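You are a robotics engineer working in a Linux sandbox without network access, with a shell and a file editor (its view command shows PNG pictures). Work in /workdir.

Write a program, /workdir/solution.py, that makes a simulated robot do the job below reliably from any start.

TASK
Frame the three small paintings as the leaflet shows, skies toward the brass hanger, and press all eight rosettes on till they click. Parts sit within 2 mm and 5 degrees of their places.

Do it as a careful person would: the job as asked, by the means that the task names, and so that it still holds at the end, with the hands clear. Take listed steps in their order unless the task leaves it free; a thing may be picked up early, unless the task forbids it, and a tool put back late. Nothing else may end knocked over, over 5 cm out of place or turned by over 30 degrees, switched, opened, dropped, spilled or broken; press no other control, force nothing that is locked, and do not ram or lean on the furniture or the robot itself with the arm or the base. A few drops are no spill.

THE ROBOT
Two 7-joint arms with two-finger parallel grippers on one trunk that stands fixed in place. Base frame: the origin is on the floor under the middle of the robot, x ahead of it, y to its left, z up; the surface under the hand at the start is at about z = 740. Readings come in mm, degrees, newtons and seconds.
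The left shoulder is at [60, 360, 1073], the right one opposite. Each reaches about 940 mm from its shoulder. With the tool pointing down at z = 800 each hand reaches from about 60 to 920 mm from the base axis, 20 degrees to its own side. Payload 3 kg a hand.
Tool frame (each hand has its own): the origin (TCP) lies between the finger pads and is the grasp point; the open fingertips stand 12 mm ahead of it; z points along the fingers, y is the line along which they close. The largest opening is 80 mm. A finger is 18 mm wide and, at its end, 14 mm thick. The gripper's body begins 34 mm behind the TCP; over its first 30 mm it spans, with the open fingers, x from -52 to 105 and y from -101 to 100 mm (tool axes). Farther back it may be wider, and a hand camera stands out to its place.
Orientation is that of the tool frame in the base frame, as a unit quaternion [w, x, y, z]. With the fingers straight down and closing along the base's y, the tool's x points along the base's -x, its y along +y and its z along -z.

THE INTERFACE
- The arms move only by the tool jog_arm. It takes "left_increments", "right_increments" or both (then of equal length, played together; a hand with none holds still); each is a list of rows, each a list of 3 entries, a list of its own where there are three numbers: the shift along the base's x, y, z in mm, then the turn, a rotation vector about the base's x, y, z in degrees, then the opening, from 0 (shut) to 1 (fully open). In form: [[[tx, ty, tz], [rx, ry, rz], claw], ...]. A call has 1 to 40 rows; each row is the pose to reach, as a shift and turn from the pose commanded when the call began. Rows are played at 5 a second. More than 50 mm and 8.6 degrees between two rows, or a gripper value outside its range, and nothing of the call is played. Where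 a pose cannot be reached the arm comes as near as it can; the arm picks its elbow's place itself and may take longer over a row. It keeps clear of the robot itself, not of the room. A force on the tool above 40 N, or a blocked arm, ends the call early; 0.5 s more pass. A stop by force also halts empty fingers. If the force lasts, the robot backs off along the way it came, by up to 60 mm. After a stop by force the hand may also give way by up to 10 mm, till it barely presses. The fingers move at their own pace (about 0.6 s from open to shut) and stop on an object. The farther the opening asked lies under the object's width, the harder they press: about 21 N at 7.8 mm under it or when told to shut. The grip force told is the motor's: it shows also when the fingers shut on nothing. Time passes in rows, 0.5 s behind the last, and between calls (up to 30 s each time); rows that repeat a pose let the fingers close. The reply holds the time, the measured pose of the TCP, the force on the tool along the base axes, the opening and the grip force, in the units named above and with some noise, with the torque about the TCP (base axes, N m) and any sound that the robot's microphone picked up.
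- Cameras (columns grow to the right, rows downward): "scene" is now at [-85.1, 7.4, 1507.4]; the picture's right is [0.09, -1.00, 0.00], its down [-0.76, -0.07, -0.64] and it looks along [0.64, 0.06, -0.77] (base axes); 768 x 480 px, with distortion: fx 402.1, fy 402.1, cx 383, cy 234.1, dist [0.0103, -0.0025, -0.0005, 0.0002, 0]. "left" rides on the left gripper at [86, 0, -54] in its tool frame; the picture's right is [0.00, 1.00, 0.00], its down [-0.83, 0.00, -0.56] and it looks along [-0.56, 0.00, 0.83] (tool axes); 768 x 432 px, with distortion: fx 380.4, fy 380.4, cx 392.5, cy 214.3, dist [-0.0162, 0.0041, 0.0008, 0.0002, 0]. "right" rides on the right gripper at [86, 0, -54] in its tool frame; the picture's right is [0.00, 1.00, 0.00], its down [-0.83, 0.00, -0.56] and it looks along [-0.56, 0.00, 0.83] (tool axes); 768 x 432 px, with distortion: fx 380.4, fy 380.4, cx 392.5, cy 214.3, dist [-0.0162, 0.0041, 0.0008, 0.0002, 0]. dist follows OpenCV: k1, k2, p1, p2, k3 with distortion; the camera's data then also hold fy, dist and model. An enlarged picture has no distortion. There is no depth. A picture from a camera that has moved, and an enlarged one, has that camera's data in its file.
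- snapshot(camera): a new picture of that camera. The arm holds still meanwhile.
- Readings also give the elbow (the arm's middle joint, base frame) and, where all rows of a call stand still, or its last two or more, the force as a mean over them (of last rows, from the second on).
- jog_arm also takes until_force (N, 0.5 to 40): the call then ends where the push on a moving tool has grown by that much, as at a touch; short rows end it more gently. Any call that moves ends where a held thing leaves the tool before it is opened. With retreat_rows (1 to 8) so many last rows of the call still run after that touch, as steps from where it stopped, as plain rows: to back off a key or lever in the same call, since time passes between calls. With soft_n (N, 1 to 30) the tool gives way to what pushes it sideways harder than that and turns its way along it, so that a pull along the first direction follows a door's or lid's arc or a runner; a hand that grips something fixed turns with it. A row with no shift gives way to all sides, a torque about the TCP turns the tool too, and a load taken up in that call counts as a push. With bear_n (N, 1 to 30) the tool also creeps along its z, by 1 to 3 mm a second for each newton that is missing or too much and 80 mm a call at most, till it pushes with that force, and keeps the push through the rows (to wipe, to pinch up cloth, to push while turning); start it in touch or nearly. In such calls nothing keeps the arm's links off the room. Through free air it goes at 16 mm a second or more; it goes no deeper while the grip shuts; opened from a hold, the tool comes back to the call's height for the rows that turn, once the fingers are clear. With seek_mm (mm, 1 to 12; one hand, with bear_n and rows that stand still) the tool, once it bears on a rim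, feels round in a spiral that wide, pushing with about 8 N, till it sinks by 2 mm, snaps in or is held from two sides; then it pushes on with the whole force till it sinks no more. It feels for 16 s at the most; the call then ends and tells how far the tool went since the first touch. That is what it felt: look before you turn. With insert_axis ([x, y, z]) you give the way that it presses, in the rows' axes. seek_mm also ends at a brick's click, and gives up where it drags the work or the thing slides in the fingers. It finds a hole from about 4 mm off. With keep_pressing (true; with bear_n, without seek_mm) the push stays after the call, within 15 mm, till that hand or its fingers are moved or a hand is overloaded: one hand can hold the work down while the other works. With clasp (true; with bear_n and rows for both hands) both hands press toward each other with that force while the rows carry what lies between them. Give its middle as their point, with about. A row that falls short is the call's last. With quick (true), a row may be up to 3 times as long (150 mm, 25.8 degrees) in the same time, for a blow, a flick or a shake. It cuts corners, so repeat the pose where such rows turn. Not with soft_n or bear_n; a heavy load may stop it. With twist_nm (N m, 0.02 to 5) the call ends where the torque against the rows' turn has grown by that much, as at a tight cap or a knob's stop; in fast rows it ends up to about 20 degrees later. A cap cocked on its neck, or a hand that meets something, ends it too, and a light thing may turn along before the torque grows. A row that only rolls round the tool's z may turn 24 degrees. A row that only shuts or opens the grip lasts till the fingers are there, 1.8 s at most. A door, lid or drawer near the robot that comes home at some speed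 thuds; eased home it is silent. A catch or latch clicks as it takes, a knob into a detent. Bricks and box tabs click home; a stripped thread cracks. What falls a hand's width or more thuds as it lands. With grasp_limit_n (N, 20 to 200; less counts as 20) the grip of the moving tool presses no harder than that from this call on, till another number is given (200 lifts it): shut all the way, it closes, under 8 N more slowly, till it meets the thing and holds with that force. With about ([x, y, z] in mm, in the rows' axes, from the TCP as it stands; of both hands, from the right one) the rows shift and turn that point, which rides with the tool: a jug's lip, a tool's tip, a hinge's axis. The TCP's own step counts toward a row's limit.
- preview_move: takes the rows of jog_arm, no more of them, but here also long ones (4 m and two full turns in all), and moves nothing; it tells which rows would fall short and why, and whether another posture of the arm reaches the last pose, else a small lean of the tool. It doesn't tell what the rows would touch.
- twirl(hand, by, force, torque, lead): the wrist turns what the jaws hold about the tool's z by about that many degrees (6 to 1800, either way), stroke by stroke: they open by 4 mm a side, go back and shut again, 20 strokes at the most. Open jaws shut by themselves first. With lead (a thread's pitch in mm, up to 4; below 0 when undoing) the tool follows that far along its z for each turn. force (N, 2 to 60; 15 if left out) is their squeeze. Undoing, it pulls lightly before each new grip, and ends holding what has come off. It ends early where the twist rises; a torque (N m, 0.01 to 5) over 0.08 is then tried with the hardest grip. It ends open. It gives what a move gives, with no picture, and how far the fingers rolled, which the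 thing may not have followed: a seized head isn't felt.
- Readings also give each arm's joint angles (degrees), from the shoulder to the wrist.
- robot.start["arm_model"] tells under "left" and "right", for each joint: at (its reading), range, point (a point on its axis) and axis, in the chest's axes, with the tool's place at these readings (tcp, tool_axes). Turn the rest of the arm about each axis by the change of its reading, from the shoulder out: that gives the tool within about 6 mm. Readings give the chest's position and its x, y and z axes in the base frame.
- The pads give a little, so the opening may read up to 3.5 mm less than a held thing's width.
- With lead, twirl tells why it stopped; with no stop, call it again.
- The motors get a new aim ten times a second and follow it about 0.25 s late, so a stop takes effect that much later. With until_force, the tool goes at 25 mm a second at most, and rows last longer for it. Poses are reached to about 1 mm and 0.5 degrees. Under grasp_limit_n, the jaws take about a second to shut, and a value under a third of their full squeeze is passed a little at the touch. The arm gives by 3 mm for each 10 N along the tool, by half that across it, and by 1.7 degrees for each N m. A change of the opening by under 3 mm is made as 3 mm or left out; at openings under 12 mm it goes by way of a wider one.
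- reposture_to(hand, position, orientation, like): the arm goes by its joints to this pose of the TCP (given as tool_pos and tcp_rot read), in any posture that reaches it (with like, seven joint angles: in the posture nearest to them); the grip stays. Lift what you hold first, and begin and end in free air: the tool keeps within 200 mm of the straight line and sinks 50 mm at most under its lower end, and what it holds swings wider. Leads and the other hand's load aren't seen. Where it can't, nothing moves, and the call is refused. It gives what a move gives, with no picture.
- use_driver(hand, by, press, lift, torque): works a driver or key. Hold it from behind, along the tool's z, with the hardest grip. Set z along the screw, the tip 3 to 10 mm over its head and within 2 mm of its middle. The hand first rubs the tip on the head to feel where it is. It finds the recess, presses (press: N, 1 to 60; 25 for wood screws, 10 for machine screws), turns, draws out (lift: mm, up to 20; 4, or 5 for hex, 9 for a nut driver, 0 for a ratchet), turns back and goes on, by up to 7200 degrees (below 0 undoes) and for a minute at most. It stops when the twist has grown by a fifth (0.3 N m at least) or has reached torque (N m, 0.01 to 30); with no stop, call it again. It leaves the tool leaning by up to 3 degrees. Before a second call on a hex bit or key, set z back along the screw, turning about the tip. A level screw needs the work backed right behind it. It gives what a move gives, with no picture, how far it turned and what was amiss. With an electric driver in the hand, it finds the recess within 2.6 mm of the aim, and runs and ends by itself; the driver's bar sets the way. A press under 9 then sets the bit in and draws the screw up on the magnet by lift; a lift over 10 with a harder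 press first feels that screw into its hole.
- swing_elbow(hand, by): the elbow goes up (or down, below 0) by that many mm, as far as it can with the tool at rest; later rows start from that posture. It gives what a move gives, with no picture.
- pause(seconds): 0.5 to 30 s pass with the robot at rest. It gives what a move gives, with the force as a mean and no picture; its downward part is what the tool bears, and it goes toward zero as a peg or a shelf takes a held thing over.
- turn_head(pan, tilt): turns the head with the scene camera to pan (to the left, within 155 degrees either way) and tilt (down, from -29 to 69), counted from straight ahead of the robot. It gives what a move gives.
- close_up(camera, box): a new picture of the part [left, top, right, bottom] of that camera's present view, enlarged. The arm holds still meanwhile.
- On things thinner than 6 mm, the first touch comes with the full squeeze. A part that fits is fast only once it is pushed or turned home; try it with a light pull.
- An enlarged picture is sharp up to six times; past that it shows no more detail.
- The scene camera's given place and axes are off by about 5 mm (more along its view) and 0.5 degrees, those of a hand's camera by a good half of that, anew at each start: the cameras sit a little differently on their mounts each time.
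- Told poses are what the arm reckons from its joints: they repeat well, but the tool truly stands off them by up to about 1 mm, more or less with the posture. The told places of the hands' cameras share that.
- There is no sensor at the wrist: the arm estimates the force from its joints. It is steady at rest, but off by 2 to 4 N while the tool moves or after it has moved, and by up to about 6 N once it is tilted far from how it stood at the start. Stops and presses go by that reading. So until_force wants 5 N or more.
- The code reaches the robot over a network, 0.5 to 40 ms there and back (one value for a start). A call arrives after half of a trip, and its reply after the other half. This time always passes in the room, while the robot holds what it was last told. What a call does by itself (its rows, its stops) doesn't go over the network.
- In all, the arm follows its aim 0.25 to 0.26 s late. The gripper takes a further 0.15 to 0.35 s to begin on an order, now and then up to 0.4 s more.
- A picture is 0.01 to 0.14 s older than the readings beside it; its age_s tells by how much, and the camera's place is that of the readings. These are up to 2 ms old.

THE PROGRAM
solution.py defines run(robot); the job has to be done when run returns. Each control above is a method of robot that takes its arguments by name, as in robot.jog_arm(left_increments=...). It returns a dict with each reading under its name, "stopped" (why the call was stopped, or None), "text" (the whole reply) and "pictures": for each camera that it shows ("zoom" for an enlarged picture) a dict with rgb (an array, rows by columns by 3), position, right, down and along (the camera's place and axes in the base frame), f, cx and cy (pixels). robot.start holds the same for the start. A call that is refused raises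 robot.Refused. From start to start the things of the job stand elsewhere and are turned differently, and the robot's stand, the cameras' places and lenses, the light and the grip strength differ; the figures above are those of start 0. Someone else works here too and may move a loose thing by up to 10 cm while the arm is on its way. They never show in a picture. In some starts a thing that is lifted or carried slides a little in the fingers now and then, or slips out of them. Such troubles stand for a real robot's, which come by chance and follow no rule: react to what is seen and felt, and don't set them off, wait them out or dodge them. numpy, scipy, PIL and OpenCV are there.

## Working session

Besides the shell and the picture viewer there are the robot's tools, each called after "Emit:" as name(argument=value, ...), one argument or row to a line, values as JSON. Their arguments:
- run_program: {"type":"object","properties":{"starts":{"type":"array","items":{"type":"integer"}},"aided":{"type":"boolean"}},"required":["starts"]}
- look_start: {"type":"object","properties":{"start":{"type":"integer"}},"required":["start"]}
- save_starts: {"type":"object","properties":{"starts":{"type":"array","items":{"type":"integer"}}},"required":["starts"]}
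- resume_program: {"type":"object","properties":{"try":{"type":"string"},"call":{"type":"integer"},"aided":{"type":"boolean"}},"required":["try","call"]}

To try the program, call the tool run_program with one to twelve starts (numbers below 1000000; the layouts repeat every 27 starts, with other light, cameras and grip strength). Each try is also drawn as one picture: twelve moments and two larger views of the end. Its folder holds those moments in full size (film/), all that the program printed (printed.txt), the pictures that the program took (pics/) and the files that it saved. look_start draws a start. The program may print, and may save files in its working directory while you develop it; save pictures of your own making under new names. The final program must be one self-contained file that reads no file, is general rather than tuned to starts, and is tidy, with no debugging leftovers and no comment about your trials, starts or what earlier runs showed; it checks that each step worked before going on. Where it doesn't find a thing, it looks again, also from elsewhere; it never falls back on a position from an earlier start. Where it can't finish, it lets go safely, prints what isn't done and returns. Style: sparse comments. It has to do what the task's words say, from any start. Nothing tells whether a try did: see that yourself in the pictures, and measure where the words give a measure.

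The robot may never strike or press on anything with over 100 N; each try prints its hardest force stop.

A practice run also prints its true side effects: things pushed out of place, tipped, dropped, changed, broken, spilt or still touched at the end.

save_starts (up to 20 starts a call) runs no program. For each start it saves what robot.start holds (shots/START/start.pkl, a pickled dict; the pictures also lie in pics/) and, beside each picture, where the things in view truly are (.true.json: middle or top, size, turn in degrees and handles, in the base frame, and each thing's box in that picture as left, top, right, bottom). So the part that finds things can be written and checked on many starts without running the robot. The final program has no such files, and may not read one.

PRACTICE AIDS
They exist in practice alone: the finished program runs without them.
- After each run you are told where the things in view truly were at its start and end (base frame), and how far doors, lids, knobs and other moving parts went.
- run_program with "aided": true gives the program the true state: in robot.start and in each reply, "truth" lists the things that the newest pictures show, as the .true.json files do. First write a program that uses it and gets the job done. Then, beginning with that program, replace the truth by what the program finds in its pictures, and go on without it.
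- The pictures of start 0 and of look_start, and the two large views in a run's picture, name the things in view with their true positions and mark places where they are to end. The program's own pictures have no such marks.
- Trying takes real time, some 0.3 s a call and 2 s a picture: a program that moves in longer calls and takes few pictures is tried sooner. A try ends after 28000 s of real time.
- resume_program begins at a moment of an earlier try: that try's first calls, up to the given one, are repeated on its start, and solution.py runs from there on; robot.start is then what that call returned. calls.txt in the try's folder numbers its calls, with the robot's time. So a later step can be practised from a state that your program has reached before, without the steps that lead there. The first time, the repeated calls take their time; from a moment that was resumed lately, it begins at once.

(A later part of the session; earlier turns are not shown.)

```bash
cd /workdir; ls; ls runs | tail -20; wc -l src/*; cat build.sh; cat exp.sh; cat dev/ev.sh dev/lg.sh
```

```text
__pycache__
build.sh
dev
exp
exp.sh
pics
runs
shots
solution.py
src
start0
tmp
014_start22
014_start8
015_start13
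016_start0
016_start13
016_start22
016_start3
016_start4
016_start5
016_start6
016_start8
017_start1
017_start2
017_start6
018_start1
018_start7
019_start2
019_start7
019_start9
020_start7
  280 src/a_geom.py
  371 src/b_vision.py
  329 src/c_plan.py
  685 src/d_job.py
   89 src/z_debug.py
 1754 total
#!/bin/sh
cd /workdir
if [ "$1" = final ]; then cat src/[a-y]_*.py > solution.py; else cat src/[a-z]_*.py > solution.py; fi
python3 -m py_compile solution.py && wc -l solution.py
#!/bin/sh
cd /workdir
cat src/[a-y]_*.py src/z_debug.py "$1" > solution.py
cat >> solution.py <<'F'

def run(robot):
    try: experiment(Spy(robot))
    except Exception: log(traceback.format_exc()); print('EXC', traceback.format_exc()[-300:])
F
python3 -m py_compile solution.py
#!/bin/sh
# events: ev.sh run from to
awk -v a=$2 -v b=$3 '{ if (match($0,/^  #[0-9]+/)) n=substr($0,4,RLENGTH-3)+0; if (n>=a && n<=b) print n, $0 }' /workdir/runs/$1/log.txt | grep -E "INJECT|SETBACK|^[0-9]+ examine|^[0-9]+ approach|likeliest" | grep -v "approach FIT" | sed 's/  */ /g; s/([0-9.]*s)//; s/truth/T/; s/\(\.[0-9]\)[0-9]/\1/g' | cut -c1-${4:-170}
#!/bin/sh
# usage: lg.sh run from to   (call numbers)
awk -v a=$2 -v b=$3 '{ if (match($0,/^  #[0-9]+/)) n=substr($0,4,RLENGTH-3)+0; if (n>=a && n<=b) print }' /workdir/runs/$1/log.txt | sed -e "s/right joints allow.*\]//; s/{'until_force': \([0-9]*\)}/U\1/; s/stopped in row.*as was asked.*/TOUCH/; s/  */ /g" | cut -c1-${4:-200}
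```

```bash
cd /workdir; cat src/a_geom* src/b_vision*
```

```text
"""Assemble the triple picture frame: paintings, long rails, short rails, rosettes.

Lengths are in mm, angles in degrees, poses are 4x4 matrices in the robot's base frame.
"""
import itertools
from collections import Counter, namedtuple
from contextlib import suppress
from copy import copy
from functools import cached_property, lru_cache

import cv2
import numpy as np
from numpy.linalg import inv, norm
from scipy.ndimage import maximum_filter, maximum_filter1d
from scipy.optimize import least_squares
from scipy.spatial.transform import Rotation

TABLE = 740.0
SIDE = {"left": 1, "right": -1}
SAME = np.eye(4)
DOWN = np.diag([-1.0, 1.0, -1.0, 1.0])

Thing = namedtuple("Thing", "shape pose")


# ---------------------------------------------------------------- poses

def frame(shift=(0, 0, 0), turn=(0, 0, 0)):
    pose = np.eye(4)
    pose[:3, :3] = Rotation.from_rotvec(turn, degrees=True).as_matrix()
    pose[:3, 3] = shift
    return pose


def flat(x=0.0, y=0.0, z=0.0, yaw=0.0):
    c, s = np.cos(np.radians(yaw)), np.sin(np.radians(yaw))
    return np.array([[c, -s, 0, x], [s, c, 0, y], [0, 0, 1, z], [0, 0, 0, 1]])


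def raised(pose, by):
    return flat(z=by) @ pose


def apply(pose, points):
    return np.asarray(points) @ pose[:3, :3].T + pose[:3, 3]


def turn_of(pose):
    return Rotation.from_matrix(pose[:3, :3]).as_rotvec(degrees=True)


def yaw_of(pose):
    return np.degrees(np.arctan2(-pose[0, 1], pose[1, 1]))


def lean_of(pose):
    return np.degrees(np.arccos(np.clip(pose[2, 2], -1, 1)))


def wrap(angle, period=360):
    return (angle + period / 2) % period - period / 2


def gap(a, b):
    """Distance and angle between two poses."""
    return norm(a[:3, 3] - b[:3, 3]), norm(turn_of(inv(a) @ b))


# ---------------------------------------------------------------- shapes

def box(x, y, z):
    """A box from three spans; a single number is a half width."""
    return np.array([(-s, s) if np.isscalar(s) else sorted(s) for s in (x, y, z)], float).T


def corners(solid):
    return np.array(list(itertools.product(*solid.T)))


def line(a, b):
    a, b = np.array(a, float), np.array(b, float)
    length = norm(b - a)
    count = max(1, round(length / np.clip(length / 12, 1.5, 6)))
    points = a + np.outer((np.arange(count) + 0.5) / count, b - a)
    return np.hstack([points, np.tile((b - a) / length, (count, 1))])


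def ring(x, y, z, radius, count=24, wave=0.0):
    def at(angle):
        r = radius + wave * np.cos(10 * angle)
        return np.c_[x + r * np.cos(angle), y + r * np.sin(angle), np.full(count, z)]
    angle = np.arange(count) * 2 * np.pi / count
    along = at(angle + 0.01) - at(angle - 0.01)
    return np.hstack([at(angle), along / norm(along, axis=1)[:, None]])


def box_edges(solids):
    """Points and directions along the edges of a union of boxes."""
    solids = np.array(solids)
    edges = np.vstack([line(a, b) for solid in solids
                       for a, b in itertools.combinations(corners(solid), 2) if (a != b).sum() == 1])
    edges = np.unique(edges.round(4), axis=0)
    points, along = edges[:, :3], edges[:, 3:]
    filled = 0
    for u, v in itertools.product((-0.05, 0.05), repeat=2):
        probe = (points + 0.01 * along + u * np.roll(along, 1, 1) + v * np.roll(along, 2, 1))[:, None]
        filled = filled + ((probe > solids[:, 0]) & (probe < solids[:, 1])).all(2).any(1)
    return edges[filled % 2 == 1]


def stripes(x0, x1):
    lines = [line((x0, y, 18), (x1, y, 18)) for y in (-9.4, -7.6, 7.6, 9.4)]
    return lines + [line((x, y - 0.9, 18), (x, y + 0.9, 18)) for x in (x0, x1) for y in (-8.5, 8.5)]


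class Shape:
    """Boxes that fill a thing, the edges that show on it, and its upright round posts."""

    def __init__(self, solids, edges=(), posts=()):
        self.solids = np.array(solids).reshape(-1, 2, 3)
        self.edges = np.vstack([np.zeros((0, 6)), *edges])
        self.posts = posts

    def outline(self, eye):
        edges = [self.edges]
        for x, y, radius, z0, z1 in self.posts:
            across = np.array([y - eye[1], eye[0] - x])
            across *= radius / norm(across)
            edges += [line((*foot, z0), (*foot, z1)) for foot in ((x, y) + across, (x, y) - across)]
        return np.vstack(edges)

    def hides(self, points, eye):
        ray = eye - points
        ray = np.where(np.abs(ray) < 1e-6, 1e-6, ray)[:, None]
        a = (self.solids[:, 0] + 0.03 - points[:, None]) / ray
        b = (self.solids[:, 1] - 0.03 - points[:, None]) / ray
        enter, leave = np.minimum(a, b).max(2), np.maximum(a, b).min(2)
        return ((leave > np.maximum(enter, 0)) & (enter < 1)).any(1)


class Kind(Shape):
    """A loose part: x is its length, the fingers close along y, z starts at its foot.

    bands: its colours along x against the table; tips: fingertip heights over its foot, the
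    shallow one first; spots: where along x it can be gripped; period: its symmetry about z.
    """

    def __init__(self, name, size, bands, tips, spots, period, *geometry):
        super().__init__(*geometry)
        self.name, self.size, self.bands = name, np.array(size, float), np.array(bands)
        self.tips, self.spots, self.period = tips, spots, period
        self.bulk = box(size[0] / 2, size[1] / 2, (0, size[2]))
        self.hull = np.vstack([corners(solid) for solid in self.solids])


def make_painting(name, bands):
    solids = [box(41.5, 29, (0, 9))]
    return Kind(name + " painting", (83, 58, 9), bands, (4.2, 1.8), (0, 10, -10, 20, -20, 30, -30),
                360, solids, [box_edges(solids)])


def make_long_rail():
    solids = [box(146.5, 7.5, (0, 6.4)), box(146.5, 12, (6.4, 9))]
    marks = [ring(x, 0, 9, 2.72) for x in (-112.5, -37.5, 37.5, 112.5)]
    for x0, x1 in ((-146.5, -125), (-100, -50), (-25, 25), (50, 100), (125, 146.5)):
        solids.append(box((x0, x1), 12, (9, 18)))
        marks += stripes(max(x0 + 3, -142.8), min(x1 - 3, 142.8))
    spots = (0, 15, -15, 60, -60, 75, -75, 90, -90, 136, -136)
    return Kind("long rail", (293, 24, 18), [WALNUT], (8.5, 3), spots, 180,
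                solids, [box_edges(solids), *marks])


def make_short_rail():
    solids = [box(84, 12, (9, 18))]
    for span in ((-84, -62.5), (-37.5, 37.5), (62.5, 84)):
        solids += [box(span, 12, (6.5, 9)), box(span, 7.7, (0, 6.5))]
    marks = [ring(x, 0, 18, 3.0, 36) for x in (-50, 50)] + stripes(-80.5, 80.5)
    spots = (0, 12, -12, 24, -24, 40, -40, 55, -55, 74, -74)
    return Kind("short rail", (168, 24, 18), [WALNUT], (8.5, 3), spots, 180,
                solids, [box_edges(solids), *marks])


def make_rosette():
    solids = [box(x, y, (0, 8.2)) for x, y in ((9.2, 2), (8.1, 4.7), (6.6, 6.6), (4.7, 8.1), (2, 9.2))]
    solids += [box(5.6, 5.6, (8.2, 10)), box(2.8, 2.8, (10, 12.6))]
    marks = [ring(0, 0, 0, 9.84, 100, 0.4), ring(0, 0, 9.86, 8.58, 80, 0.38), ring(0, 0, 10.6, 4.46, 40),
             ring(0, 0, 0, 2.75, 24)]
    return Kind("rosette", (20, 20, 13.4), [BRASS], (3, 5.5), (0,), 36, solids, marks, [(0, 0, 10, 0.5, 8)])


def make_board():
    solids = [box(62.8, 125, (0, 6))] + [box((42.35 * s, 62.8 * s), 125, (6, 9)) for s in (-1, 1)]
    for span in ((-125, -104.85), (-45.15, -29.85), (29.85, 45.15), (104.85, 125)):
        solids.append(box(42.35, span, (6, 9)))
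    edges = box_edges(solids)
    marks = [edges[edges[:, 2] > 5]] + [ring(x, y, PIN_TOP, 1.25, 8) for x, y in PINS]
    solids += [box((x - 2, x + 2), (y - 2, y + 2), (9, PIN_TOP - 0.5)) for x, y in PINS]
    return Shape(solids, marks, [(x, y, 2.5, 10, PIN_TOP - 2) for x, y in PINS])


def make_cleats():
    solids = [box((62 * s, 82.5 * s), (49 * t, 101 * t), (0, 7.3)) for s in (-1, 1) for t in (-1, 1)]
    solids += [box(36, (124 * s, 144.5 * s), (0, 7.3)) for s in (-1, 1)]
    return Shape(solids + [box((62, 90), 11.5, (0, 7.3))])


def make_fingers(opening):
    solids = []
    for s in (-1, 1):
        inner = opening / 2 + 0.6
        solids += [box(9.5, (s * inner, s * (inner + 14)), (-7, 12)),
                   box(11, (s * (inner + 3), s * (inner + 21)), (-16, -7)),
                   box(12, (s * (inner + 5), s * (inner + 28)), (-34, -16))]
    return Shape(solids)


def on_leaflet(across, up):
    across, up = np.broadcast_arrays(across, up)
    return np.stack([0.5075 * up, across, 3 + 0.8616 * up], -1)


def make_leaflet():
    lines = [((-210, v), (210, v)) for v in (0, 299)] + [((u, 0), (u, 299)) for u in (-210, 210)]
    lines += [((-201, v), (201, v)) for v in (6.5, 138, 269)]
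    lines += [((u, 6.5), (u, 269)) for u in (-201, 100.5, 201)]
    lines += [((u, 138), (u, 269)) for u in (0, -100.5)] + [((-50.5, 6.5), (-50.5, 138))]
    return Shape([], [line(on_leaflet(*a), on_leaflet(*b)) for a, b in lines])


PINS = [(x, y) for y in (112.5, 37.5, -37.5, -112.5) for x in (50, -50)]
PIN_TOP = 34.5

# Colours are log ratios to the table: brightness, red over green, green over blue.
WALNUT, BRASS, PINE = (-0.85, 0.24, 0.06), (-0.5, 0.17, 0.5), (0.0, 0.11, 0.17)
HILL = make_painting("hill", [(-0.3, -0.18, 0.18), (-0.2, -0.18, 0.06), (0.1, -0.15, -0.18)])
FIELD = make_painting("field", [(-0.2, 0.18, 0.53), (-0.15, 0.12, 0.39), (0.15, 0.01, 0.03)])
MOOR = make_painting("moor", [(-0.38, 0.18, -0.22), (-0.2, 0.13, -0.12), (-0.22, 0.05, -0.17)])
PAINTINGS = (HILL, FIELD, MOOR)
LONG_RAIL, SHORT_RAIL, ROSETTE = make_long_rail(), make_short_rail(), make_rosette()
RAILS = (LONG_RAIL, SHORT_RAIL)
BOARD, CLEATS, LEAFLET = make_board(), make_cleats(), make_leaflet()
LEAFLET_BULK = Shape([box((0.589 * z - 5, 330), 212, (z, z + 6)) for z in range(0, 268, 6)])


def middle(part):
    return apply(part.pose, (0, 0, part.shape.size[2] / 2))


def heading(part):
    return np.degrees(np.arctan2(part.pose[1, 0], part.pose[0, 0]))


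def lowest(part):
    return apply(part.pose, part.shape.hull)[:, 2].min()


def foot_height(part):
    """The height of the highest corner of a part's foot."""
    return apply(part.pose, corners(part.shape.bulk)[::2])[:, 2].max()


def lies_flat(part):
    return foot_height(part) < TABLE + 0.1


def tipping(part):
    """By how much a rosette has tipped over, or a rail about its length."""
    x, y, z = part.pose[2, :3]
    return 0 if part.shape in PAINTINGS else np.degrees(np.arctan2(np.hypot(x * (part.shape is ROSETTE), y), z))


def is_tipped(part):
    return tipping(part) > 15


def same_place(a, b):
    turn = 0 if a.shape is ROSETTE else wrap(heading(a) - heading(b), a.shape.period)
    return a.shape is b.shape and norm(middle(a) - middle(b)) < 13 and abs(turn) < 5


# ---------------------------------------------------------------- vision

class View:
    """An undistorted picture with its camera; error is the camera's mounting error."""

    def __init__(self, picture, error=SAME):
        axes = np.array([picture[key] for key in ("right", "down", "along")]).T
        self.told = frame(picture["position"], turn_of(axes))
        self.pose = self.told @ error
        self.lens = np.array([[picture["f"], 0, picture["cx"]], [0, picture["f"], picture["cy"]], [0, 0, 1]])
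        rgb = np.asarray(picture["rgb"], np.float32)
        self.size = rgb.shape[1::-1]
        if picture.get("dist") is not None:
            maps = cv2.initUndistortRectifyMap(self.lens, np.array(picture["dist"], float), None,
                                               self.lens, self.size, cv2.CV_32FC1)
            rgb = cv2.remap(rgb, *maps, cv2.INTER_CUBIC, borderMode=cv2.BORDER_REPLICATE)
        self.rgb = rgb.clip(0, 255)

    @property
    def eye(self):
        return self.pose[:3, 3]

    def project(self, points, pose=SAME):
        rays = apply(inv(self.pose) @ pose, points) @ self.lens.T
        return rays[..., :2] / np.maximum(rays[..., 2:], 1)

    def shows(self, pixels, border=4):
        return ((pixels > border) & (pixels < np.subtract(self.size, border + 1))).all(-1)

    def colours(self, points):
        """Log brightness and two log colour ratios at a grid of points."""
        pixels = self.project(points).astype(np.float32)
        rgb = cv2.remap(cv2.blur(self.rgb, (3, 3)), pixels, None, cv2.INTER_LINEAR)
        r, g, b = np.moveaxis(np.log(rgb + 10), -1, 0)
        return np.stack([(r + g + b) / 3, r - g, g - b], -1), rgb.max(-1) > 0

    @cached_property
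    def tones(self):
        return cv2.GaussianBlur(np.log(self.rgb + 25), (0, 0), 0.7)

    @cached_property
    def edge_distance(self):
        """For each of 12 directions, every pixel's distance to an edge that runs that way."""
        tones = cv2.GaussianBlur(self.tones, (0, 0), 0.7)
        dx, dy = (cv2.Sobel(tones, cv2.CV_32F, *order) / 8 for order in ((1, 0), (0, 1)))
        xx, xy, yy = (dx * dx).sum(2), (dx * dy).sum(2), (dy * dy).sum(2)
        angle, strength = np.arctan2(2 * xy, xx - yy) / 2, np.sqrt(xx + yy)
        strength *= 100 / max(np.median(strength), 0.003)
        dx, dy = ((strength * part(angle)).clip(-30000, 30000).astype(np.int16) for part in (np.cos, np.sin))
        edges = cv2.Canny(dx, dy, 220, 350, L2gradient=True) > 0
        return np.array([
            cv2.distanceTransform(np.uint8(~edges | (np.cos(2 * angle - k * np.pi / 6) < 0.8)), cv2.DIST_L2, 3)
            for k in range(12)])

    def edge_offsets(self, pixels, normals, width):
        """Offset along each normal to the nearest clear edge, and how clear it is."""
        steps = np.arange(-2 * width - 2, 2 * width + 2.1, 0.5)
        spots = pixels[:, None] + steps[:, None] * normals[:, None]
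        along = (normals @ [[0, 1], [-1, 0]])[:, None]
        profile = sum(cv2.remap(self.tones, np.float32(spots + k * along), None, cv2.INTER_CUBIC)
                      for k in (-1.5, 0, 1.5)) / 3
        slope, steps = norm(profile[:, 2:] - profile[:, :-2], axis=2), steps[2:-2]
        before, here, after = slope[:, :-2], slope[:, 1:-1], slope[:, 2:]
        merit = (here > before) * (here >= after) * np.minimum(here, 0.1) * np.exp(-0.5 * (steps / width) ** 2)
        pick = np.arange(len(pixels)), merit.argmax(1)
        a, b, c = before[pick], here[pick], after[pick]
        offsets = steps[pick[1]] + 0.25 * np.clip((a - c) / np.minimum(a - 2 * b + c, -1e-6), -1, 1)
        return offsets, (merit[pick] > 0.008) * np.minimum(b / 0.06, 1)


def visible_edges(view, group, pose, blockers):
    """Edge points and directions of a group, in its own frame, that the view can show."""
    eye = apply(inv(pose), view.eye)
    points, along = [], []
    for shape, place in group:
        edges = shape.outline(apply(inv(place), eye))
        points.append(apply(place, edges[:, :3]))
        along.append(edges[:, 3:] @ place[:3, :3].T)
    points, along = np.vstack(points), np.vstack(along)
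    ray = points - eye
    seen = view.shows(view.project(points, pose), 6) & (norm(np.cross(ray, along), axis=1) > 0.2 * norm(ray, axis=1))
    for shape, place in [*group, *((b.shape, inv(pose) @ b.pose) for b in blockers)]:
        seen[seen] = ~shape.hides(apply(inv(place), points[seen]), apply(inv(place), eye))
    return points[seen], along[seen]


def linearise(view, points, along, pose, change):
    """Pixels and normals of edge points, and how a change of pose moves them along the normals."""
    def at(spots, change):
        return view.project(spots, pose @ frame(change[:3], change[3:]))
    pixels = at(points, change)
    normals = (at(points + 0.1 * along, change) - pixels) @ [[0, 1], [-1, 0]]
    normals /= norm(normals, axis=1)[:, None] + 1e-9
    rates = [((at(points, change + 0.01 * axis) - pixels) * normals).sum(1) / 0.01 for axis in np.eye(6)]
    bins = np.round(np.arctan2(normals[:, 1], normals[:, 0]) * 12 / np.pi).astype(int) % 12
    return pixels, normals, np.array(rates).T, bins


def search(view, points, along, pose, spread, count=2000):
    """The change of pose within the spread that lays the most edge points on edges."""
    random = np.random.default_rng(0)
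    keep = random.permutation(len(points))[:260]
    points = points[keep]
    _, _, rates, bins = linearise(view, points, along[keep], pose, np.zeros(6))
    stiffness = (rates * spread).T @ (rates * spread) / len(points)
    tolerance = 2.0
    while np.sqrt(1 + 2 * np.linalg.eigvalsh(stiffness) / tolerance ** 2).prod() > count / 8:
        tolerance *= 1.2
    camera = view.lens @ (inv(view.pose) @ pose)[:3]
    tries = random.uniform(-1, 1, (count, 6))
    for tolerance in np.geomspace(1.5 * tolerance, 2, 3 + int(2 * np.log2(tolerance / 2))):
        changes = tries * spread
        rays = np.float32(camera[:, :3] @ Rotation.from_rotvec(changes[:, 3:], degrees=True).as_matrix())
        rays = rays @ np.float32(points.T) + np.float32(changes[:, :3] @ camera[:, :3].T + camera[:, 3])[..., None]
        u, v = (np.int32(rays[:, k] / rays[:, 2] + 0.5).clip(0, view.size[k] - 1) for k in (0, 1))
        merit = np.maximum(0, 1 - view.edge_distance[bins, v, u] / tolerance).mean(1)
        best = tries[np.argsort(0.01 * (tries ** 2).sum(1) - merit)[:count // 12]]
        scatter = np.linalg.cholesky(inv(stiffness / (0.2 * tolerance) ** 2 + 16 * np.eye(6)))
        tries = np.repeat(best, 8, 0)
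        tries = np.vstack([best, (tries + random.normal(size=tries.shape) @ scatter.T).clip(-1, 1)])
    return best[0] * spread


def locate(view, group, pose, spread, blockers=()):
    """Fit a group of shapes to the picture, within a spread of shifts and turns about a pose.

    Returns the pose and the share of the group's edges that the picture bears out.
    """
    spread = np.array(spread, float)
    points, along = visible_edges(view, group, pose, blockers)
    if len(points) < 15:
        return pose, 0.0
    change = search(view, points, along, pose, spread)
    points, along = visible_edges(view, group, pose @ frame(change[:3], change[3:]), blockers)
    if len(points) < 15:
        return pose, 0.0
    for width in (3, 2, 2, 1.5, 1.2, 1.2):
        pixels, normals, rates, bins = linearise(view, points, along, pose, change)
        offsets, clearness = view.edge_offsets(pixels, normals, width)
        step = np.zeros(6)
        for _ in range(4):
            weights = clearness / (1 + ((offsets - rates @ step) / (0.5 * width)) ** 2) * min(1, 150 / len(points))
            step = np.linalg.solve(rates.T * weights @ rates + np.diag(1 / spread ** 2),
                                   rates.T * weights @ offsets - change / spread ** 2)
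        change = change + step
    u, v = np.clip(pixels + 0.5, 0, np.subtract(view.size, 1)).astype(int).T
    return pose @ frame(change[:3], change[3:]), np.mean(view.edge_distance[bins, v, u] < 1.5)


def locate_one(view, thing, spread, blockers=(), pivot=(0, 0, 0)):
    """locate() for a single thing, whose turns go about a pivot in its own frame."""
    pivot = frame(pivot)
    pose, support = locate(view, [Thing(thing.shape, inv(pivot))], thing.pose @ pivot, spread, blockers)
    return pose @ inv(pivot), support


def locate_fallen(view, part, blockers):
    """Fits of a part about its middle, one for each way in which it may have come to rest."""
    kind, pivot = part.shape, (0, 0, part.shape.size[2] / 2)
    if kind is ROSETTE:
        spread = (12, 12, 12, 14, 18, 19)
        rests = [SAME] + [flat(yaw=yaw) @ frame(turn=(lean, 0, 0))
                          for lean in (30, 87, 145) for yaw in range(0, 360, 40)]
    elif kind in RAILS:
        spread = (20, 12, 12, 16, 6, 6)
        rests = [frame(turn=(0, slope, 0)) @ frame(turn=(roll, 0, 0))
                 for slope in (0, 8, -8) for roll in (0, 57, -57, 90, -90, 180)]
    else:
        spread = (13, 13, 8, 9, 9, 12)
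        rests = [frame(turn=(x, y, 0)) for x in (0, 18, -18) for y in (0, 15, -15)]
    start = flat(*middle(part), heading(part))
    return [locate_one(view, Thing(kind, start @ rest @ inv(frame(pivot))), spread, blockers, pivot)
            for rest in rests]


def likeliest(view, starts, blockers, plausible):
    """The best plausible fit about some guesses and its support, which counts less where much is hidden."""
    best = None, 0.0
    for start in starts:
        for pose, support in locate_fallen(view, start, blockers):
            part = Thing(start.shape, pose)
            if support > best[1] and plausible(part):
                shown, whole = (len(visible_edges(view, [part], SAME, them)[0]) for them in (blockers, ()))
                best = max(best, (part, support * np.sqrt(shown / max(whole, 1))), key=lambda fit: fit[1])
    return best


def is_brass(view, point):
    spots = np.stack(np.broadcast_arrays(np.arange(-6, 7, 2)[:, None], np.arange(-6, 7, 2), 0), -1)
    _, green, blue = np.log(view.rgb[::8, ::8] + 10).T
    return np.median(view.colours(point + spots)[0][..., 2]) > np.median(green - blue) + 0.3


def along_ray(eye, point, z):
    """The shift that takes a point to a height without changing where an eye sees it."""
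    return frame((point - eye) * (z - point[2]) / (point[2] - eye[2]))


def level(pose, z=TABLE):
    return flat(pose[0, 3], pose[1, 3], z, yaw_of(pose))


def settle(part, eye):
    """A measured part, put right on the table where it nearly touches it."""
    if lowest(part) < TABLE + 4:
        part = Thing(part.shape, along_ray(eye, middle(part), middle(part)[2] + TABLE - lowest(part)) @ part.pose)
    if foot_height(part) < TABLE + 4.5:
        part = Thing(part.shape, level(part.pose))
    return part


def relocate(view, part, reach, blockers):
    """Fit a part whose way of lying is known."""
    turn = 19 if part.shape is ROSETTE else 0.4 * reach
    spread = (reach, reach, 0.3, 0.2, 0.2, turn) if lies_flat(part) else (6, 5, 5, 5, 5, turn)
    pose, support = locate_one(view, part, spread, blockers, (0, 0, part.shape.size[2] / 2))
    return Thing(part.shape, pose), support


def rim_miss(seat, part):
    """By how much the corners of a part's foot are off those of its seat."""
    if part.shape is ROSETTE:
        seat = seat @ flat(yaw=yaw_of(inv(seat) @ part.pose))
    rim = corners(box(0.38 * part.shape.size[0], part.shape.size[1] / 2, 0))
    return apply(inv(seat) @ part.pose, rim) - rim


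def calibrate(sightings, board, board_spread, camera_spread):
    """The board's pose and a camera's mounting error that best explain (view, board pose) fits."""
    marks = np.array([(x, y, z) for x, y in PINS for z in (9, 22)])
    spread = np.concatenate([board_spread, camera_spread])

    def unpack(x):
        return board @ flat(x[0], x[1], 0, x[2]), frame(x[3:6], x[6:])

    def misfit(x):
        pose, error = unpack(x)
        misses = [view.project(marks, view.pose @ inv(view.told @ error) @ pose) - view.project(marks, seen)
                  for view, seen in sightings]
        return np.concatenate([np.ravel(misses), x / spread])

    return unpack(least_squares(misfit, np.zeros(9)).x)


class TopView:
    """The table seen from above, as colours relative to the bare table."""

    CELL = 4.0
    XS, YS = np.arange(252, 1040, CELL), np.arange(-651, 790, CELL)
    HEIGHT = TABLE + 7
    WEIGHTS = np.float32([0.2, 1.3, 0.8])

    def __init__(self, view):
        self.view = view
        grid = np.stack(np.broadcast_arrays(self.XS[:, None], self.YS, self.HEIGHT), -1)
        colours, shown = view.colours(grid)
        colours -= np.median(colours[shown & (np.abs(grid[..., 1]) < 400)], axis=0)
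        strange = ~shown | (norm(colours[..., 1:], axis=2) > 0.1)
        self.table = shown & (strange.mean(0) < 0.8) & (strange.mean(1) < 0.8)[:, None]
        colours[~self.table] = 0
        colours[..., 0] -= cv2.medianBlur(np.uint8((colours[..., 0] * 50 + 128).clip(0, 255)), 41) / 50 - 2.56
        self.seen = np.float32(colours * self.table[..., None])
        self.colours = self.seen.copy()

    def silhouette(self, things, margin):
        mask = np.zeros(self.table.shape, np.uint8)
        for shape, pose in things:
            for solid in shape.solids:
                rays = apply(pose, corners(solid + [[-margin], [margin]] * np.array([1, 1, 0]))) - self.view.eye
                spots = self.view.eye + rays * (self.HEIGHT - self.view.eye[2]) / rays[:, 2:]
                cells = (spots[:, 1::-1] - (self.YS[0], self.XS[0])) / self.CELL
                cv2.fillConvexPoly(mask, cv2.convexHull(np.int32(cells.round())), 1)
        return mask > 0

    def blank(self, things, margin):
        self.colours[self.silhouette(things, margin)] = 0

    def changes(self, before):
        """A copy that shows only what has come since an earlier top view."""
        changed = norm(cv2.blur(self.seen - before.seen, (3, 3)) * self.WEIGHTS, axis=2) > 0.06
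        news = copy(self)
        news.colours = self.seen * changed[..., None]
        return news

    def matches(self, size, bands, yaws, count):
        """The poses where a rectangle of colour bands on bare table fits best, with their merit."""
        colours = self.colours * self.WEIGHTS
        energy = (colours ** 2).sum(2)
        reach = int((norm(size[:2]) / 2 + 16) / self.CELL)
        x, y = np.mgrid[-reach:reach + 1, -reach:reach + 1] * self.CELL
        best, best_yaw = np.zeros(energy.shape), np.zeros(energy.shape)
        for yaw in yaws:
            u, v = np.tensordot(flat(yaw=-yaw)[:2, :2], [x, y], 1)
            outside = np.maximum(np.abs(u) - size[0] / 2, np.abs(v) - size[1] / 2)
            band = np.int32((u / size[0] + 0.5) * len(bands)).clip(0, len(bands) - 1)
            pattern = np.float32(np.array(bands)[band] * self.WEIGHTS * np.clip(1 - outside / 4, 0, 1)[..., None])
            own = (pattern ** 2).sum()
            shared = sum(cv2.filter2D(colours[..., k], -1, pattern[..., k]) for k in range(3))
            there = cv2.filter2D(energy, -1, np.float32(outside < 11))
            merit = shared / np.sqrt(own * np.maximum(there, 0.3 * own))
            best_yaw[merit > best] = yaw
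            best = np.maximum(best, merit)
        peaks = np.argwhere((best == maximum_filter(best, 5)) & (best > 0.4))
        peaks = sorted(peaks, key=lambda cell: -best[tuple(cell)])[:count]
        return [(flat(self.XS[i], self.YS[j], TABLE, best_yaw[i, j]), best[i, j]) for i, j in peaks]

    def hints(self, kind, count):
        step = 36 if kind is ROSETTE else round(1100 / kind.size[0])
        return self.matches(kind.size, kind.bands, range(0, kind.period, step), count)


def footprint(thing, margin=0.0):
    spots = apply(thing.pose, corners(thing.shape.bulk + [[-margin], [margin]]))
    return cv2.convexHull(np.float32(spots[:, :2]))


def overlap(a, b, margin):
    return cv2.intersectConvexConvex(footprint(a, margin), footprint(b))[0] > 0


def find_parts(top, wanted):
    """The loose parts that a top view shows clearly; wanted tells how many there are of each kind."""
    parts = []
    for kind in (LONG_RAIL, SHORT_RAIL, HILL, MOOR, FIELD, ROSETTE):
        found = []
        for pose, merit in top.hints(kind, 30) if wanted[kind] else ():
            if len(found) == wanted[kind] or any(overlap(Thing(kind, pose), other, -4) for other in parts + found):
                continue
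            if kind is not ROSETTE and merit > 0.5:
                pose, merit = locate_one(top.view, Thing(kind, pose), (14, 8, 0.3, 0.1, 0.1, 1100 / kind.size[0]))
            if merit > 0.7:
                found.append(Thing(kind, level(pose)))
        top.blank([Thing(Shape(kind.bulk), part.pose) for part in found], 3)
        parts += found
    return parts


def read_leaflet(view, leaflet):
    """The paintings from left to right, as the leaflet's view from above shows them."""
    across, up = np.meshgrid(np.linspace(-8, 8, 9), np.linspace(47, 60, 9))
    grounds = [view.colours(apply(leaflet, on_leaflet(middle + across, up)))[0].mean((0, 1))
               for middle in (-91, -126.3, -161.6)]
    return max(itertools.permutations(PAINTINGS),
               key=lambda order: sum(kind.bands[0, 1:] @ seen[1:] for kind, seen in zip(order, grounds)))


def hanger_turn(view, board):
    """The turn that makes the board's x axis point to its brass hanger."""
    x, y = np.meshgrid(np.linspace(70, 82, 7), np.linspace(-7, 7, 7))
    tab = np.stack([x, y, np.full_like(x, 4)], -1)
    far, near = (view.colours(apply(board @ flat(yaw=yaw), tab))[0][..., 2].mean() for yaw in (0, 180))
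    return 180 * (near > far + 0.1)


def stitch(tiles, focal=950):
    """One wide picture from enlarged pictures that share a camera pose."""
    spans = np.array([[(np.array(corner) - (t["cx"], t["cy"])) * focal / t["f"]
                       for corner in ((0, 0), t["rgb"].shape[1::-1])] for t in tiles])
    low, high = spans[:, 0].min(0), spans[:, 1].max(0)
    size = tuple(int(n) for n in high - low)
    total, weight = 0, 1e-6
    for tile, span in zip(tiles, spans):
        warp = np.c_[np.eye(2) * focal / tile["f"], span[0] - low]
        fade = cv2.distanceTransform(np.pad(np.ones(np.subtract(tile["rgb"].shape[:2], 2), np.uint8), 1),
                                     cv2.DIST_L1, 3) ** 3
        fade = cv2.warpAffine(fade, warp, size)[..., None]
        total = total + fade * cv2.warpAffine(np.float32(tile["rgb"]), warp, size, flags=cv2.INTER_CUBIC)
        weight = weight + fade
    return dict(tiles[0], rgb=total / weight, f=focal, cx=-low[0], cy=-low[1])
```

```bash
cd /workdir; cat src/c_plan*
```

```text
# ---------------------------------------------------------------- planning

Grasp = namedtuple("Grasp", "cost hand pose opening grip")
Plan = namedtuple("Plan", "cost act part grasp slot goal", defaults=[None] * 5)
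Hold = namedtuple("Hold", "size tips spots period")
NO_PLAN = Plan(np.inf)

PITCHES = (0, 10, -10, 18, -18, 25, -25, 33, -33, 40, -40, 47, -47)
# Ways to lower the open fingers: spare opening, sideways shift, room around them, cost.
ENTRIES = ((16, 0, 4, 0), (11, 0, 2.5, 0.3), (7, 0, 1.5, 0.8), (9, 2.5, 1, 1.2), (9, -2.5, 1, 1.2),
           (4, 0, 0.5, 2), (8, 2.8, 0, 3), (8, -2.8, 0, 3))
RELEASE = 4.0


class Terrain:
    """The height of whatever stands on the table, in half millimetre cells."""

    LOW = np.array([180, -720])

    def __init__(self, things):
        solids = [apply(pose, corners(solid)) for shape, pose in things for solid in shape.solids]
        self.blocks = [(cv2.convexHull(self.cells(spots)), float(spots[:, 2].max())) for spots in solids]
        self.leaflets = [inv(pose) for shape, pose in things if shape is LEAFLET_BULK]
        self.maps = {}

    def cells(self, spots):
        return np.int32(2 * (spots[:, :2] - self.LOW) + 0.5).clip(0, (1999, 3199))

    def heights(self, room):
        """The height map with every thing widened by some room."""
        if room not in self.maps:
            self.maps[room] = heights = np.full((3200, 2000), TABLE, np.float32)
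            for outline, top in sorted(self.blocks, key=lambda block: block[1]):
                cv2.fillConvexPoly(heights, outline, top)
                cv2.polylines(heights, [outline], True, top, max(1, int(4 * room)))
        return self.maps[room]

    def gaps(self, pose, points, room=0):
        spots = apply(pose, points)
        x, y = self.cells(spots).T
        heights = self.heights(room)[y, x]
        for leaflet in self.leaflets:
            x, y, z = apply(leaflet, spots).T
            hollow = (np.abs(np.abs(y) - room - 205) < 9) & (x - 0.589 * z > 12 + 1.2 * room)
            heights[hollow] = TABLE + 4
        return spots[:, 2] - heights

    def clearance(self, pose, points, room=0):
        return self.gaps(pose, points, room).min()

    def bears(self, part):
        """Whether a part could lie here: not sunk into anything, and not in mid-air."""
        core = skin(part.shape.bulk * (0.7, 0.7, 0.5), 3, 1)
        rim = np.vstack([part.shape.hull, part.shape.edges[:, :3]])
        return np.median(self.gaps(part.pose, core)) > 0 and self.clearance(part.pose, rim, 3) < 6


def skin(solid, step, face):
    """Points on one z face of a box (0 low, 1 high), and up its two x faces."""
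    xs, ys, zs = (np.linspace(a, b, 1 + int(np.ceil((b - a) / step))) for a, b in solid.T)
    return np.array([*itertools.product(xs, ys, [solid[face, 2]]),
                     *itertools.product(xs[[0, -1]], ys, zs[::2])])


@lru_cache(maxsize=None)
def finger_points(opening):
    return np.vstack([skin(solid, 3.5, 1) for solid in make_fingers(opening - 1.2).solids])


@lru_cache(maxsize=None)
def gripper_points(opening):
    body = [box(26, 103, (-110, -33)), box((-53, -26), 19, (-80, -42)), box((70, 107), 17, (-82, -35)),
            box(42, (-96, 0), (-150, -109))]
    wrist = [ring(0, 0, z, 50)[:, :3] for z in range(-300, -100, 24)]
    return np.vstack([finger_points(opening), *(skin(solid, 7, 1) for solid in body), *wrist])


def shoulder(hand):
    return np.array([60, 360 * SIDE[hand], 1073])


def inward(hand, pose):
    """The level direction from a pose toward the hand's shoulder."""
    way = (shoulder(hand) - pose[:3, 3]) * (1, 1, 0)
    return way / norm(way)


def wrist_twist(hand, pose):
    """How far the last joint stands from the middle of its range, and the yaw of that middle."""
    x, y, _ = pose[:3, 3] - shoulder(hand)
    middle = np.degrees(np.arctan2(y, x)) - 45 * SIDE[hand]
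    return wrap(yaw_of(pose) - middle), middle


def strain(hand, pose):
    """How awkward a tool pose is for an arm; infinite when out of reach."""
    axis = pose[:3, 2]
    back = shoulder(hand) - (pose[:3, 3] - 207 * axis)
    aside = back - (back @ axis) * axis
    reach = norm(back - 88 * aside / norm(aside))
    twist = abs(wrist_twist(hand, pose)[0])
    across = -SIDE[hand] * pose[1, 3]
    if not 150 < reach < 714.4 or twist > 150 or across > 330:
        return np.inf
    forearm = np.arcsin(back[2] / norm(back)) + np.arccos((reach ** 2 + 47600) / (786 * reach)) + 0.21
    bend = np.degrees(np.arctan2(-axis[2], -axis @ inward(hand, pose)) % (2 * np.pi) - forearm)
    return (max(0, reach - 674.4) / 12 + max(0, twist - 80) / 40 + max(0, across - 60) / 200
            + (max(0, -5 - bend) / 8) ** 2)


def vantage(hand, point, height, turn):
    """A tool pose from which the hand's camera sees a point, drawn back until the arm reaches it."""
    above = raised(flat(*point), height) @ DOWN
    pose = above @ flat(yaw=-wrist_twist(hand, above)[1] - turn * SIDE[hand]) @ flat(0.6 * (height - 75))
    return min((frame(back * inward(hand, above)) @ pose for back in range(0, 300, 15)),
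               key=lambda pose: max(strain(hand, pose), 2.5))


def grips(kind):
    """Tool poses in a part's frame, each with its cost."""
    for spot, pitch, tip in itertools.product(kind.spots, PITCHES, kind.tips):
        height = tip + 12 * np.cos(np.radians(pitch)) + 9 * abs(np.sin(np.radians(pitch)))
        cost = (spot / 45) ** 2 + abs(spot) / 60 + (pitch / 16) ** 2 + abs(pitch) / 12 + 0.5 * kind.tips.index(tip)
        for flip in (0, 180) if kind.period == 360 else (0,):
            yield cost, flat(spot, 0, height, flip) @ frame(turn=(0, pitch, 0)) @ DOWN


def twins(thing):
    """The poses in which a part looks the same."""
    return [thing.pose @ flat(yaw=yaw) for yaw in range(0, 360, 18 if thing.shape is ROSETTE else thing.shape.period)]


def grasps(part, terrain, hands, dislike):
    """For each hand and grip, the best way to take a part and nothing else, the cheapest first."""
    found, width = [], part.shape.size[1]
    for hand, (cost, grip) in itertools.product(hands, grips(part.shape)):
        ways = []
        for pose in twins(part):
            effort = strain(hand, pose @ grip)
            if effort == np.inf or terrain.clearance(pose @ grip, finger_points(width - 1), 0.5) < 0.8:
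                continue
            for spare, shift, room, extra in ENTRIES:
                tool = pose @ grip @ flat(y=shift)
                if terrain.clearance(tool, gripper_points(width + spare), room) > 0.8:
                    ways.append(Grasp(cost + effort + extra + dislike(hand, tool), hand, tool, width + spare, grip))
                    break
        found += sorted(ways, key=lambda way: way.cost)[:1]
    return sorted(found, key=lambda way: way.cost)


def best_goal(hand, grip, slot, terrain):
    """The cost and pose of the best way to set a held part down at a slot."""
    points = gripper_points(slot.shape.size[1] + RELEASE)
    ways = [(strain(hand, pose @ grip), pose) for pose in twins(slot)]
    for cost, pose in sorted(ways, key=lambda way: way[0]):
        if cost < np.inf and terrain.clearance(pose @ grip, points) > 0.4:
            return cost, pose
    return np.inf, None


def best_plan(act, part, ways, slots, terrain):
    """The cheapest pair of a grasp and a slot; slots come with a cost of their own."""
    best = NO_PLAN
    for grasp in ways:
        for extra, slot in slots:
            if grasp.cost + extra < best.cost:
                cost, goal = best_goal(grasp.hand, grasp.grip, slot, terrain)
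                if grasp.cost + extra + cost < best.cost:
                    best = Plan(grasp.cost + extra + cost, act, part, grasp, slot, goal)
    return best


def cheapest(plans):
    return min(plans, key=lambda plan: plan.cost, default=NO_PLAN)


def tipped_grasps(part, spots, terrain, hands, dislike):
    """Ways to take a tipped part from above: a rail across, a rosette best along the axis it tipped about."""
    kind, ways = part.shape, []
    x, y, _ = part.pose[:3, 2 if kind is ROSETTE else 0]
    for skew in (0, 25, -25, 50, -50, 90) if kind is ROSETTE else (0,):
        pose = flat(*middle(part), np.degrees(np.arctan2(y, x)) + skew)
        if kind is not ROSETTE:
            pose = pose @ frame(turn=(0, -np.degrees(np.arcsin(part.pose[2, 0])), 0))
        across = apply(inv(pose) @ part.pose, kind.hull)[:, 1]
        hold = Hold((0, max(20, np.ceil(np.ptp(across))), 0), (-9.5, -7, -4, -1, 2, 4, 6), spots, 360)
        pose = pose @ flat(y=(across.min() + across.max()) / 2)
        ways += [way._replace(cost=way.cost + abs(skew) / 4, grip=inv(part.pose) @ pose @ way.grip)
                 for way in grasps(Thing(hold, pose), terrain, hands, dislike)]
    return sorted(ways, key=lambda way: way.cost)


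def plan_turn(part, ways, spots, terrain):
    """Set a tipped part on a free spot, turned as far toward upright as the gripper can just over the table."""
    kind, plans = part.shape, []
    for grasp in ways[:16]:
        lying = inv(flat(*middle(part), yaw_of(grasp.pose))) @ part.pose
        pitch, roll = np.degrees(np.arctan2(lying[:2, 2], lying[2, 2]))
        turn = (0, -np.clip(pitch, -57, 57), 0) if kind is ROSETTE else (np.clip(roll, -15, 15), 0, 0)
        points = np.vstack([gripper_points(32), apply(inv(grasp.grip), kind.hull)])
        for cost, pose in ((cost, pose) for cost, spot in spots[:10] for pose in twins(spot)):
            goal = pose @ frame(turn=turn) @ lying
            goal = raised(goal, 2 - terrain.clearance(goal @ grasp.grip, points, 4))
            cost += grasp.cost + strain(grasp.hand, goal @ grasp.grip) + (lowest(Thing(kind, goal)) - TABLE) / 5
            plans.append(Plan(cost, "set_aside", part, grasp, None, goal))
    return cheapest(plans)


def plan_roll(part, terrain, hands, dislike):
    """Push a rail that lies on its side back onto its foot, with the shut fingers."""
    kind, pose = part.shape, flat(*middle(part)[:2], TABLE, heading(part))
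    side = -np.sign(pose[:3, 1] @ part.pose[:3, 2])
    stroke = frame(pose[:3, :3] @ (0, 38 * side, 7))
    landing = skin(box(kind.size[0] / 2, (-8 * side, 30 * side), 0), 4, 0)
    if middle(part)[2] > TABLE + 15 or terrain.clearance(pose, landing) < -1:
        return NO_PLAN
    plans = []
    for hand, (cost, grip) in itertools.product(hands, grips(Hold(None, (19.5,), kind.spots[:3], 360))):
        tool = pose @ flat(y=-27 * side) @ grip
        if min(terrain.clearance(end, gripper_points(0), 10) for end in (tool, stroke @ tool)) > 0.8:
            cost += max(strain(hand, end) for end in (tool, stroke @ tool)) + dislike(hand, tool)
            plans.append(Plan(cost, "roll", part, Grasp(cost, hand, tool, 0, None), None, stroke))
    return cheapest(plans)


def swing(pose, kind, grip):
    """Tool poses that lay a rail down from standing on end; it turns in the fingers that hold its other end."""
    end = flat(kind.size[0] / 2)
    start = frame(turn=(0, -72, 0)) @ end @ flat(yaw=180 * (grip[0, 3] < 0)) @ grip
    joint = apply(start, (0, 0, 7))
    lean = np.degrees(np.arctan2(start[0, 2], -start[2, 2]))
    fall = np.degrees(np.arctan2(joint[2], joint[0]) - np.arcsin(11 / norm(joint)))
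    return [pose @ inv(end) @ frame(apply(frame(turn=(0, share * fall, 0)), joint), (0, share * lean, 0))
            @ frame(-joint) @ start for share in np.linspace(0, 1, 13)]


def plan_flip(part, ways, spots, terrain):
    """Turn a rail that lies on its back end over end."""
    plans = []
    ways = [grasp for grasp in ways if swing(SAME, part.shape, grasp.grip)[0][2, 2] < -0.3]
    for grasp, (cost, spot) in itertools.product(ways[:8], spots):
        for pose in twins(spot):
            tools = swing(pose, part.shape, grasp.grip)[::3]
            effort = max(strain(grasp.hand, tool) for tool in tools)
            if effort < np.inf and all(terrain.clearance(tool, gripper_points(32), 8) > 2 for tool in tools):
                plans.append(Plan(grasp.cost + cost + effort, "flip", part, grasp, None, pose))
    return cheapest(plans)


def touches(part, hands, dislike):
    """Ways to set the shut fingertips on top of a part, the cheapest first."""
    kind, tips = part.shape, corners(box(9, 14, (11, 12)))
    ways = []
    for hand, bearing, lean in itertools.product(hands, (0, 15, -15, 30, -30), range(0, 56, 7)):
        back = apply(flat(yaw=bearing), inward(hand, part.pose))
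        tilt = frame(turn=lean * np.cross((0, 0, 1), back)) @ flat(yaw=wrist_twist(hand, part.pose)[1])
        for spin, spot in itertools.product(range(-140, 141, 14), kind.spots[:1] + kind.spots[-2:]):
            tool = tilt @ flat(yaw=spin) @ DOWN
            ends = apply(tool, tips)
            touch = apply(part.pose, (spot, 0, kind.size[2] / 2)) + (0, 0, middle(part)[2] - lowest(part))
            touch -= (3 * back + (0, 0, 2)) * (kind is ROSETTE)
            tool[:3, 3] = touch - np.average(ends, 0, np.exp(-ends[:, 2]))
            cost = lean / 8 + abs(bearing) / 40 + strain(hand, tool)
            if cost < np.inf:
                ways.append(Grasp(cost + dislike(hand, tool), hand, tool, 0, None))
    return sorted(ways, key=lambda way: way.cost)


def plan_drag(part, terrain, hands, dislike):
    """Slide a part that cannot be gripped, toward the robot if there is room."""
    fingers, sole = gripper_points(0), skin(part.shape.bulk * (0.9, 0.9, 1), 5, 0)
    sunk = min(0, terrain.clearance(part.pose, sole)) - 1
    pulls = sorted(itertools.product((90, 60, 35, 15), range(-175, 176, 25)), key=lambda p: abs(p[1]) - p[0])
    for room, way in itertools.product((10, 5, 2), touches(part, hands, dislike)):
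        if terrain.clearance(way.pose, fingers, room) > 3:
            for length, bearing in pulls:
                shift = apply(flat(yaw=bearing), length * inward(way.hand, way.pose))
                steps = [frame(share * shift) for share in np.linspace(1, 0.2, 9)]
                if strain(way.hand, steps[0] @ way.pose) < np.inf and on_table(steps[0] @ part.pose) and all(
                        terrain.clearance(step @ part.pose, sole, room / 2) > sunk
                        and terrain.clearance(step @ way.pose, fingers, room) > 3 for step in steps):
                    return Plan(12 + way.cost, "drag", part, way, None, steps[0])
    return NO_PLAN


def in_the_way(seat, part):
    margin = 16 if part.shape is ROSETTE else 6
    return (seat.shape in RAILS or not lies_flat(part)) and overlap(seat, part, margin)


def on_table(pose):
    return 340 < pose[0, 3] < 950 and -470 < pose[1, 3] < 560


def between(hand, a, b, step, turn_step=6.0):
    """Poses along the straight line from a to b, turning the way that the wrist allows."""
    yaws = [sum(wrist_twist(hand, pose)) for pose in (a, b)]
    rests = [flat(yaw=-yaw) @ pose for yaw, pose in zip(yaws, (a, b))]
    lean = turn_of(rests[1] @ inv(rests[0]))
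    shift = b[:3, 3] - a[:3, 3]
    count = int(np.ceil(max(norm(shift) / step, (abs(yaws[1] - yaws[0]) + norm(lean)) / turn_step, 0.5)))
    poses = []
    for t in np.arange(1, count + 1) / count:
        poses.append(flat(yaw=yaws[0] + t * (yaws[1] - yaws[0])) @ frame(turn=t * lean) @ rests[0])
        poses[-1][:3, 3] = a[:3, 3] + t * shift
    return poses


def route(hand, a, b, points, terrain):
    """Poses from above a to above b that keep the points clear of the terrain."""
    def lift(pose):
        way = min(gap(pose, end)[0] for end in (a, b))
        return max(0, 9 - terrain.clearance(pose, points, 2.5 if way < 50 else 10))

    routes = []
    pulls = [(0, 0), (-130, 0), (-100, 90 * SIDE[hand])]
    for pull_a, pull_b in itertools.product(pulls, repeat=2):
        stops = [a, flat(*pull_a) @ a, flat(*pull_b) @ b, b]
        poses = [a] + [pose for pair in zip(stops, stops[1:]) if gap(*pair) > (0.1, 0.1)
                       for pose in between(hand, *pair, 22)]
        lifts = maximum_filter1d([lift(pose) for pose in poses], 5)
        poses = [raised(pose, lift) for pose, lift in zip(poses, lifts)]
        unreachable = any(strain(hand, pose) == np.inf for pose in poses[1:-1])
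        routes.append((lifts.max() + 0.25 * (norm(pull_a) + norm(pull_b)) + 200 * unreachable, poses))
        if routes[0][0] < 65:
            break
    return min(routes, key=lambda entry: entry[0])[1]
```

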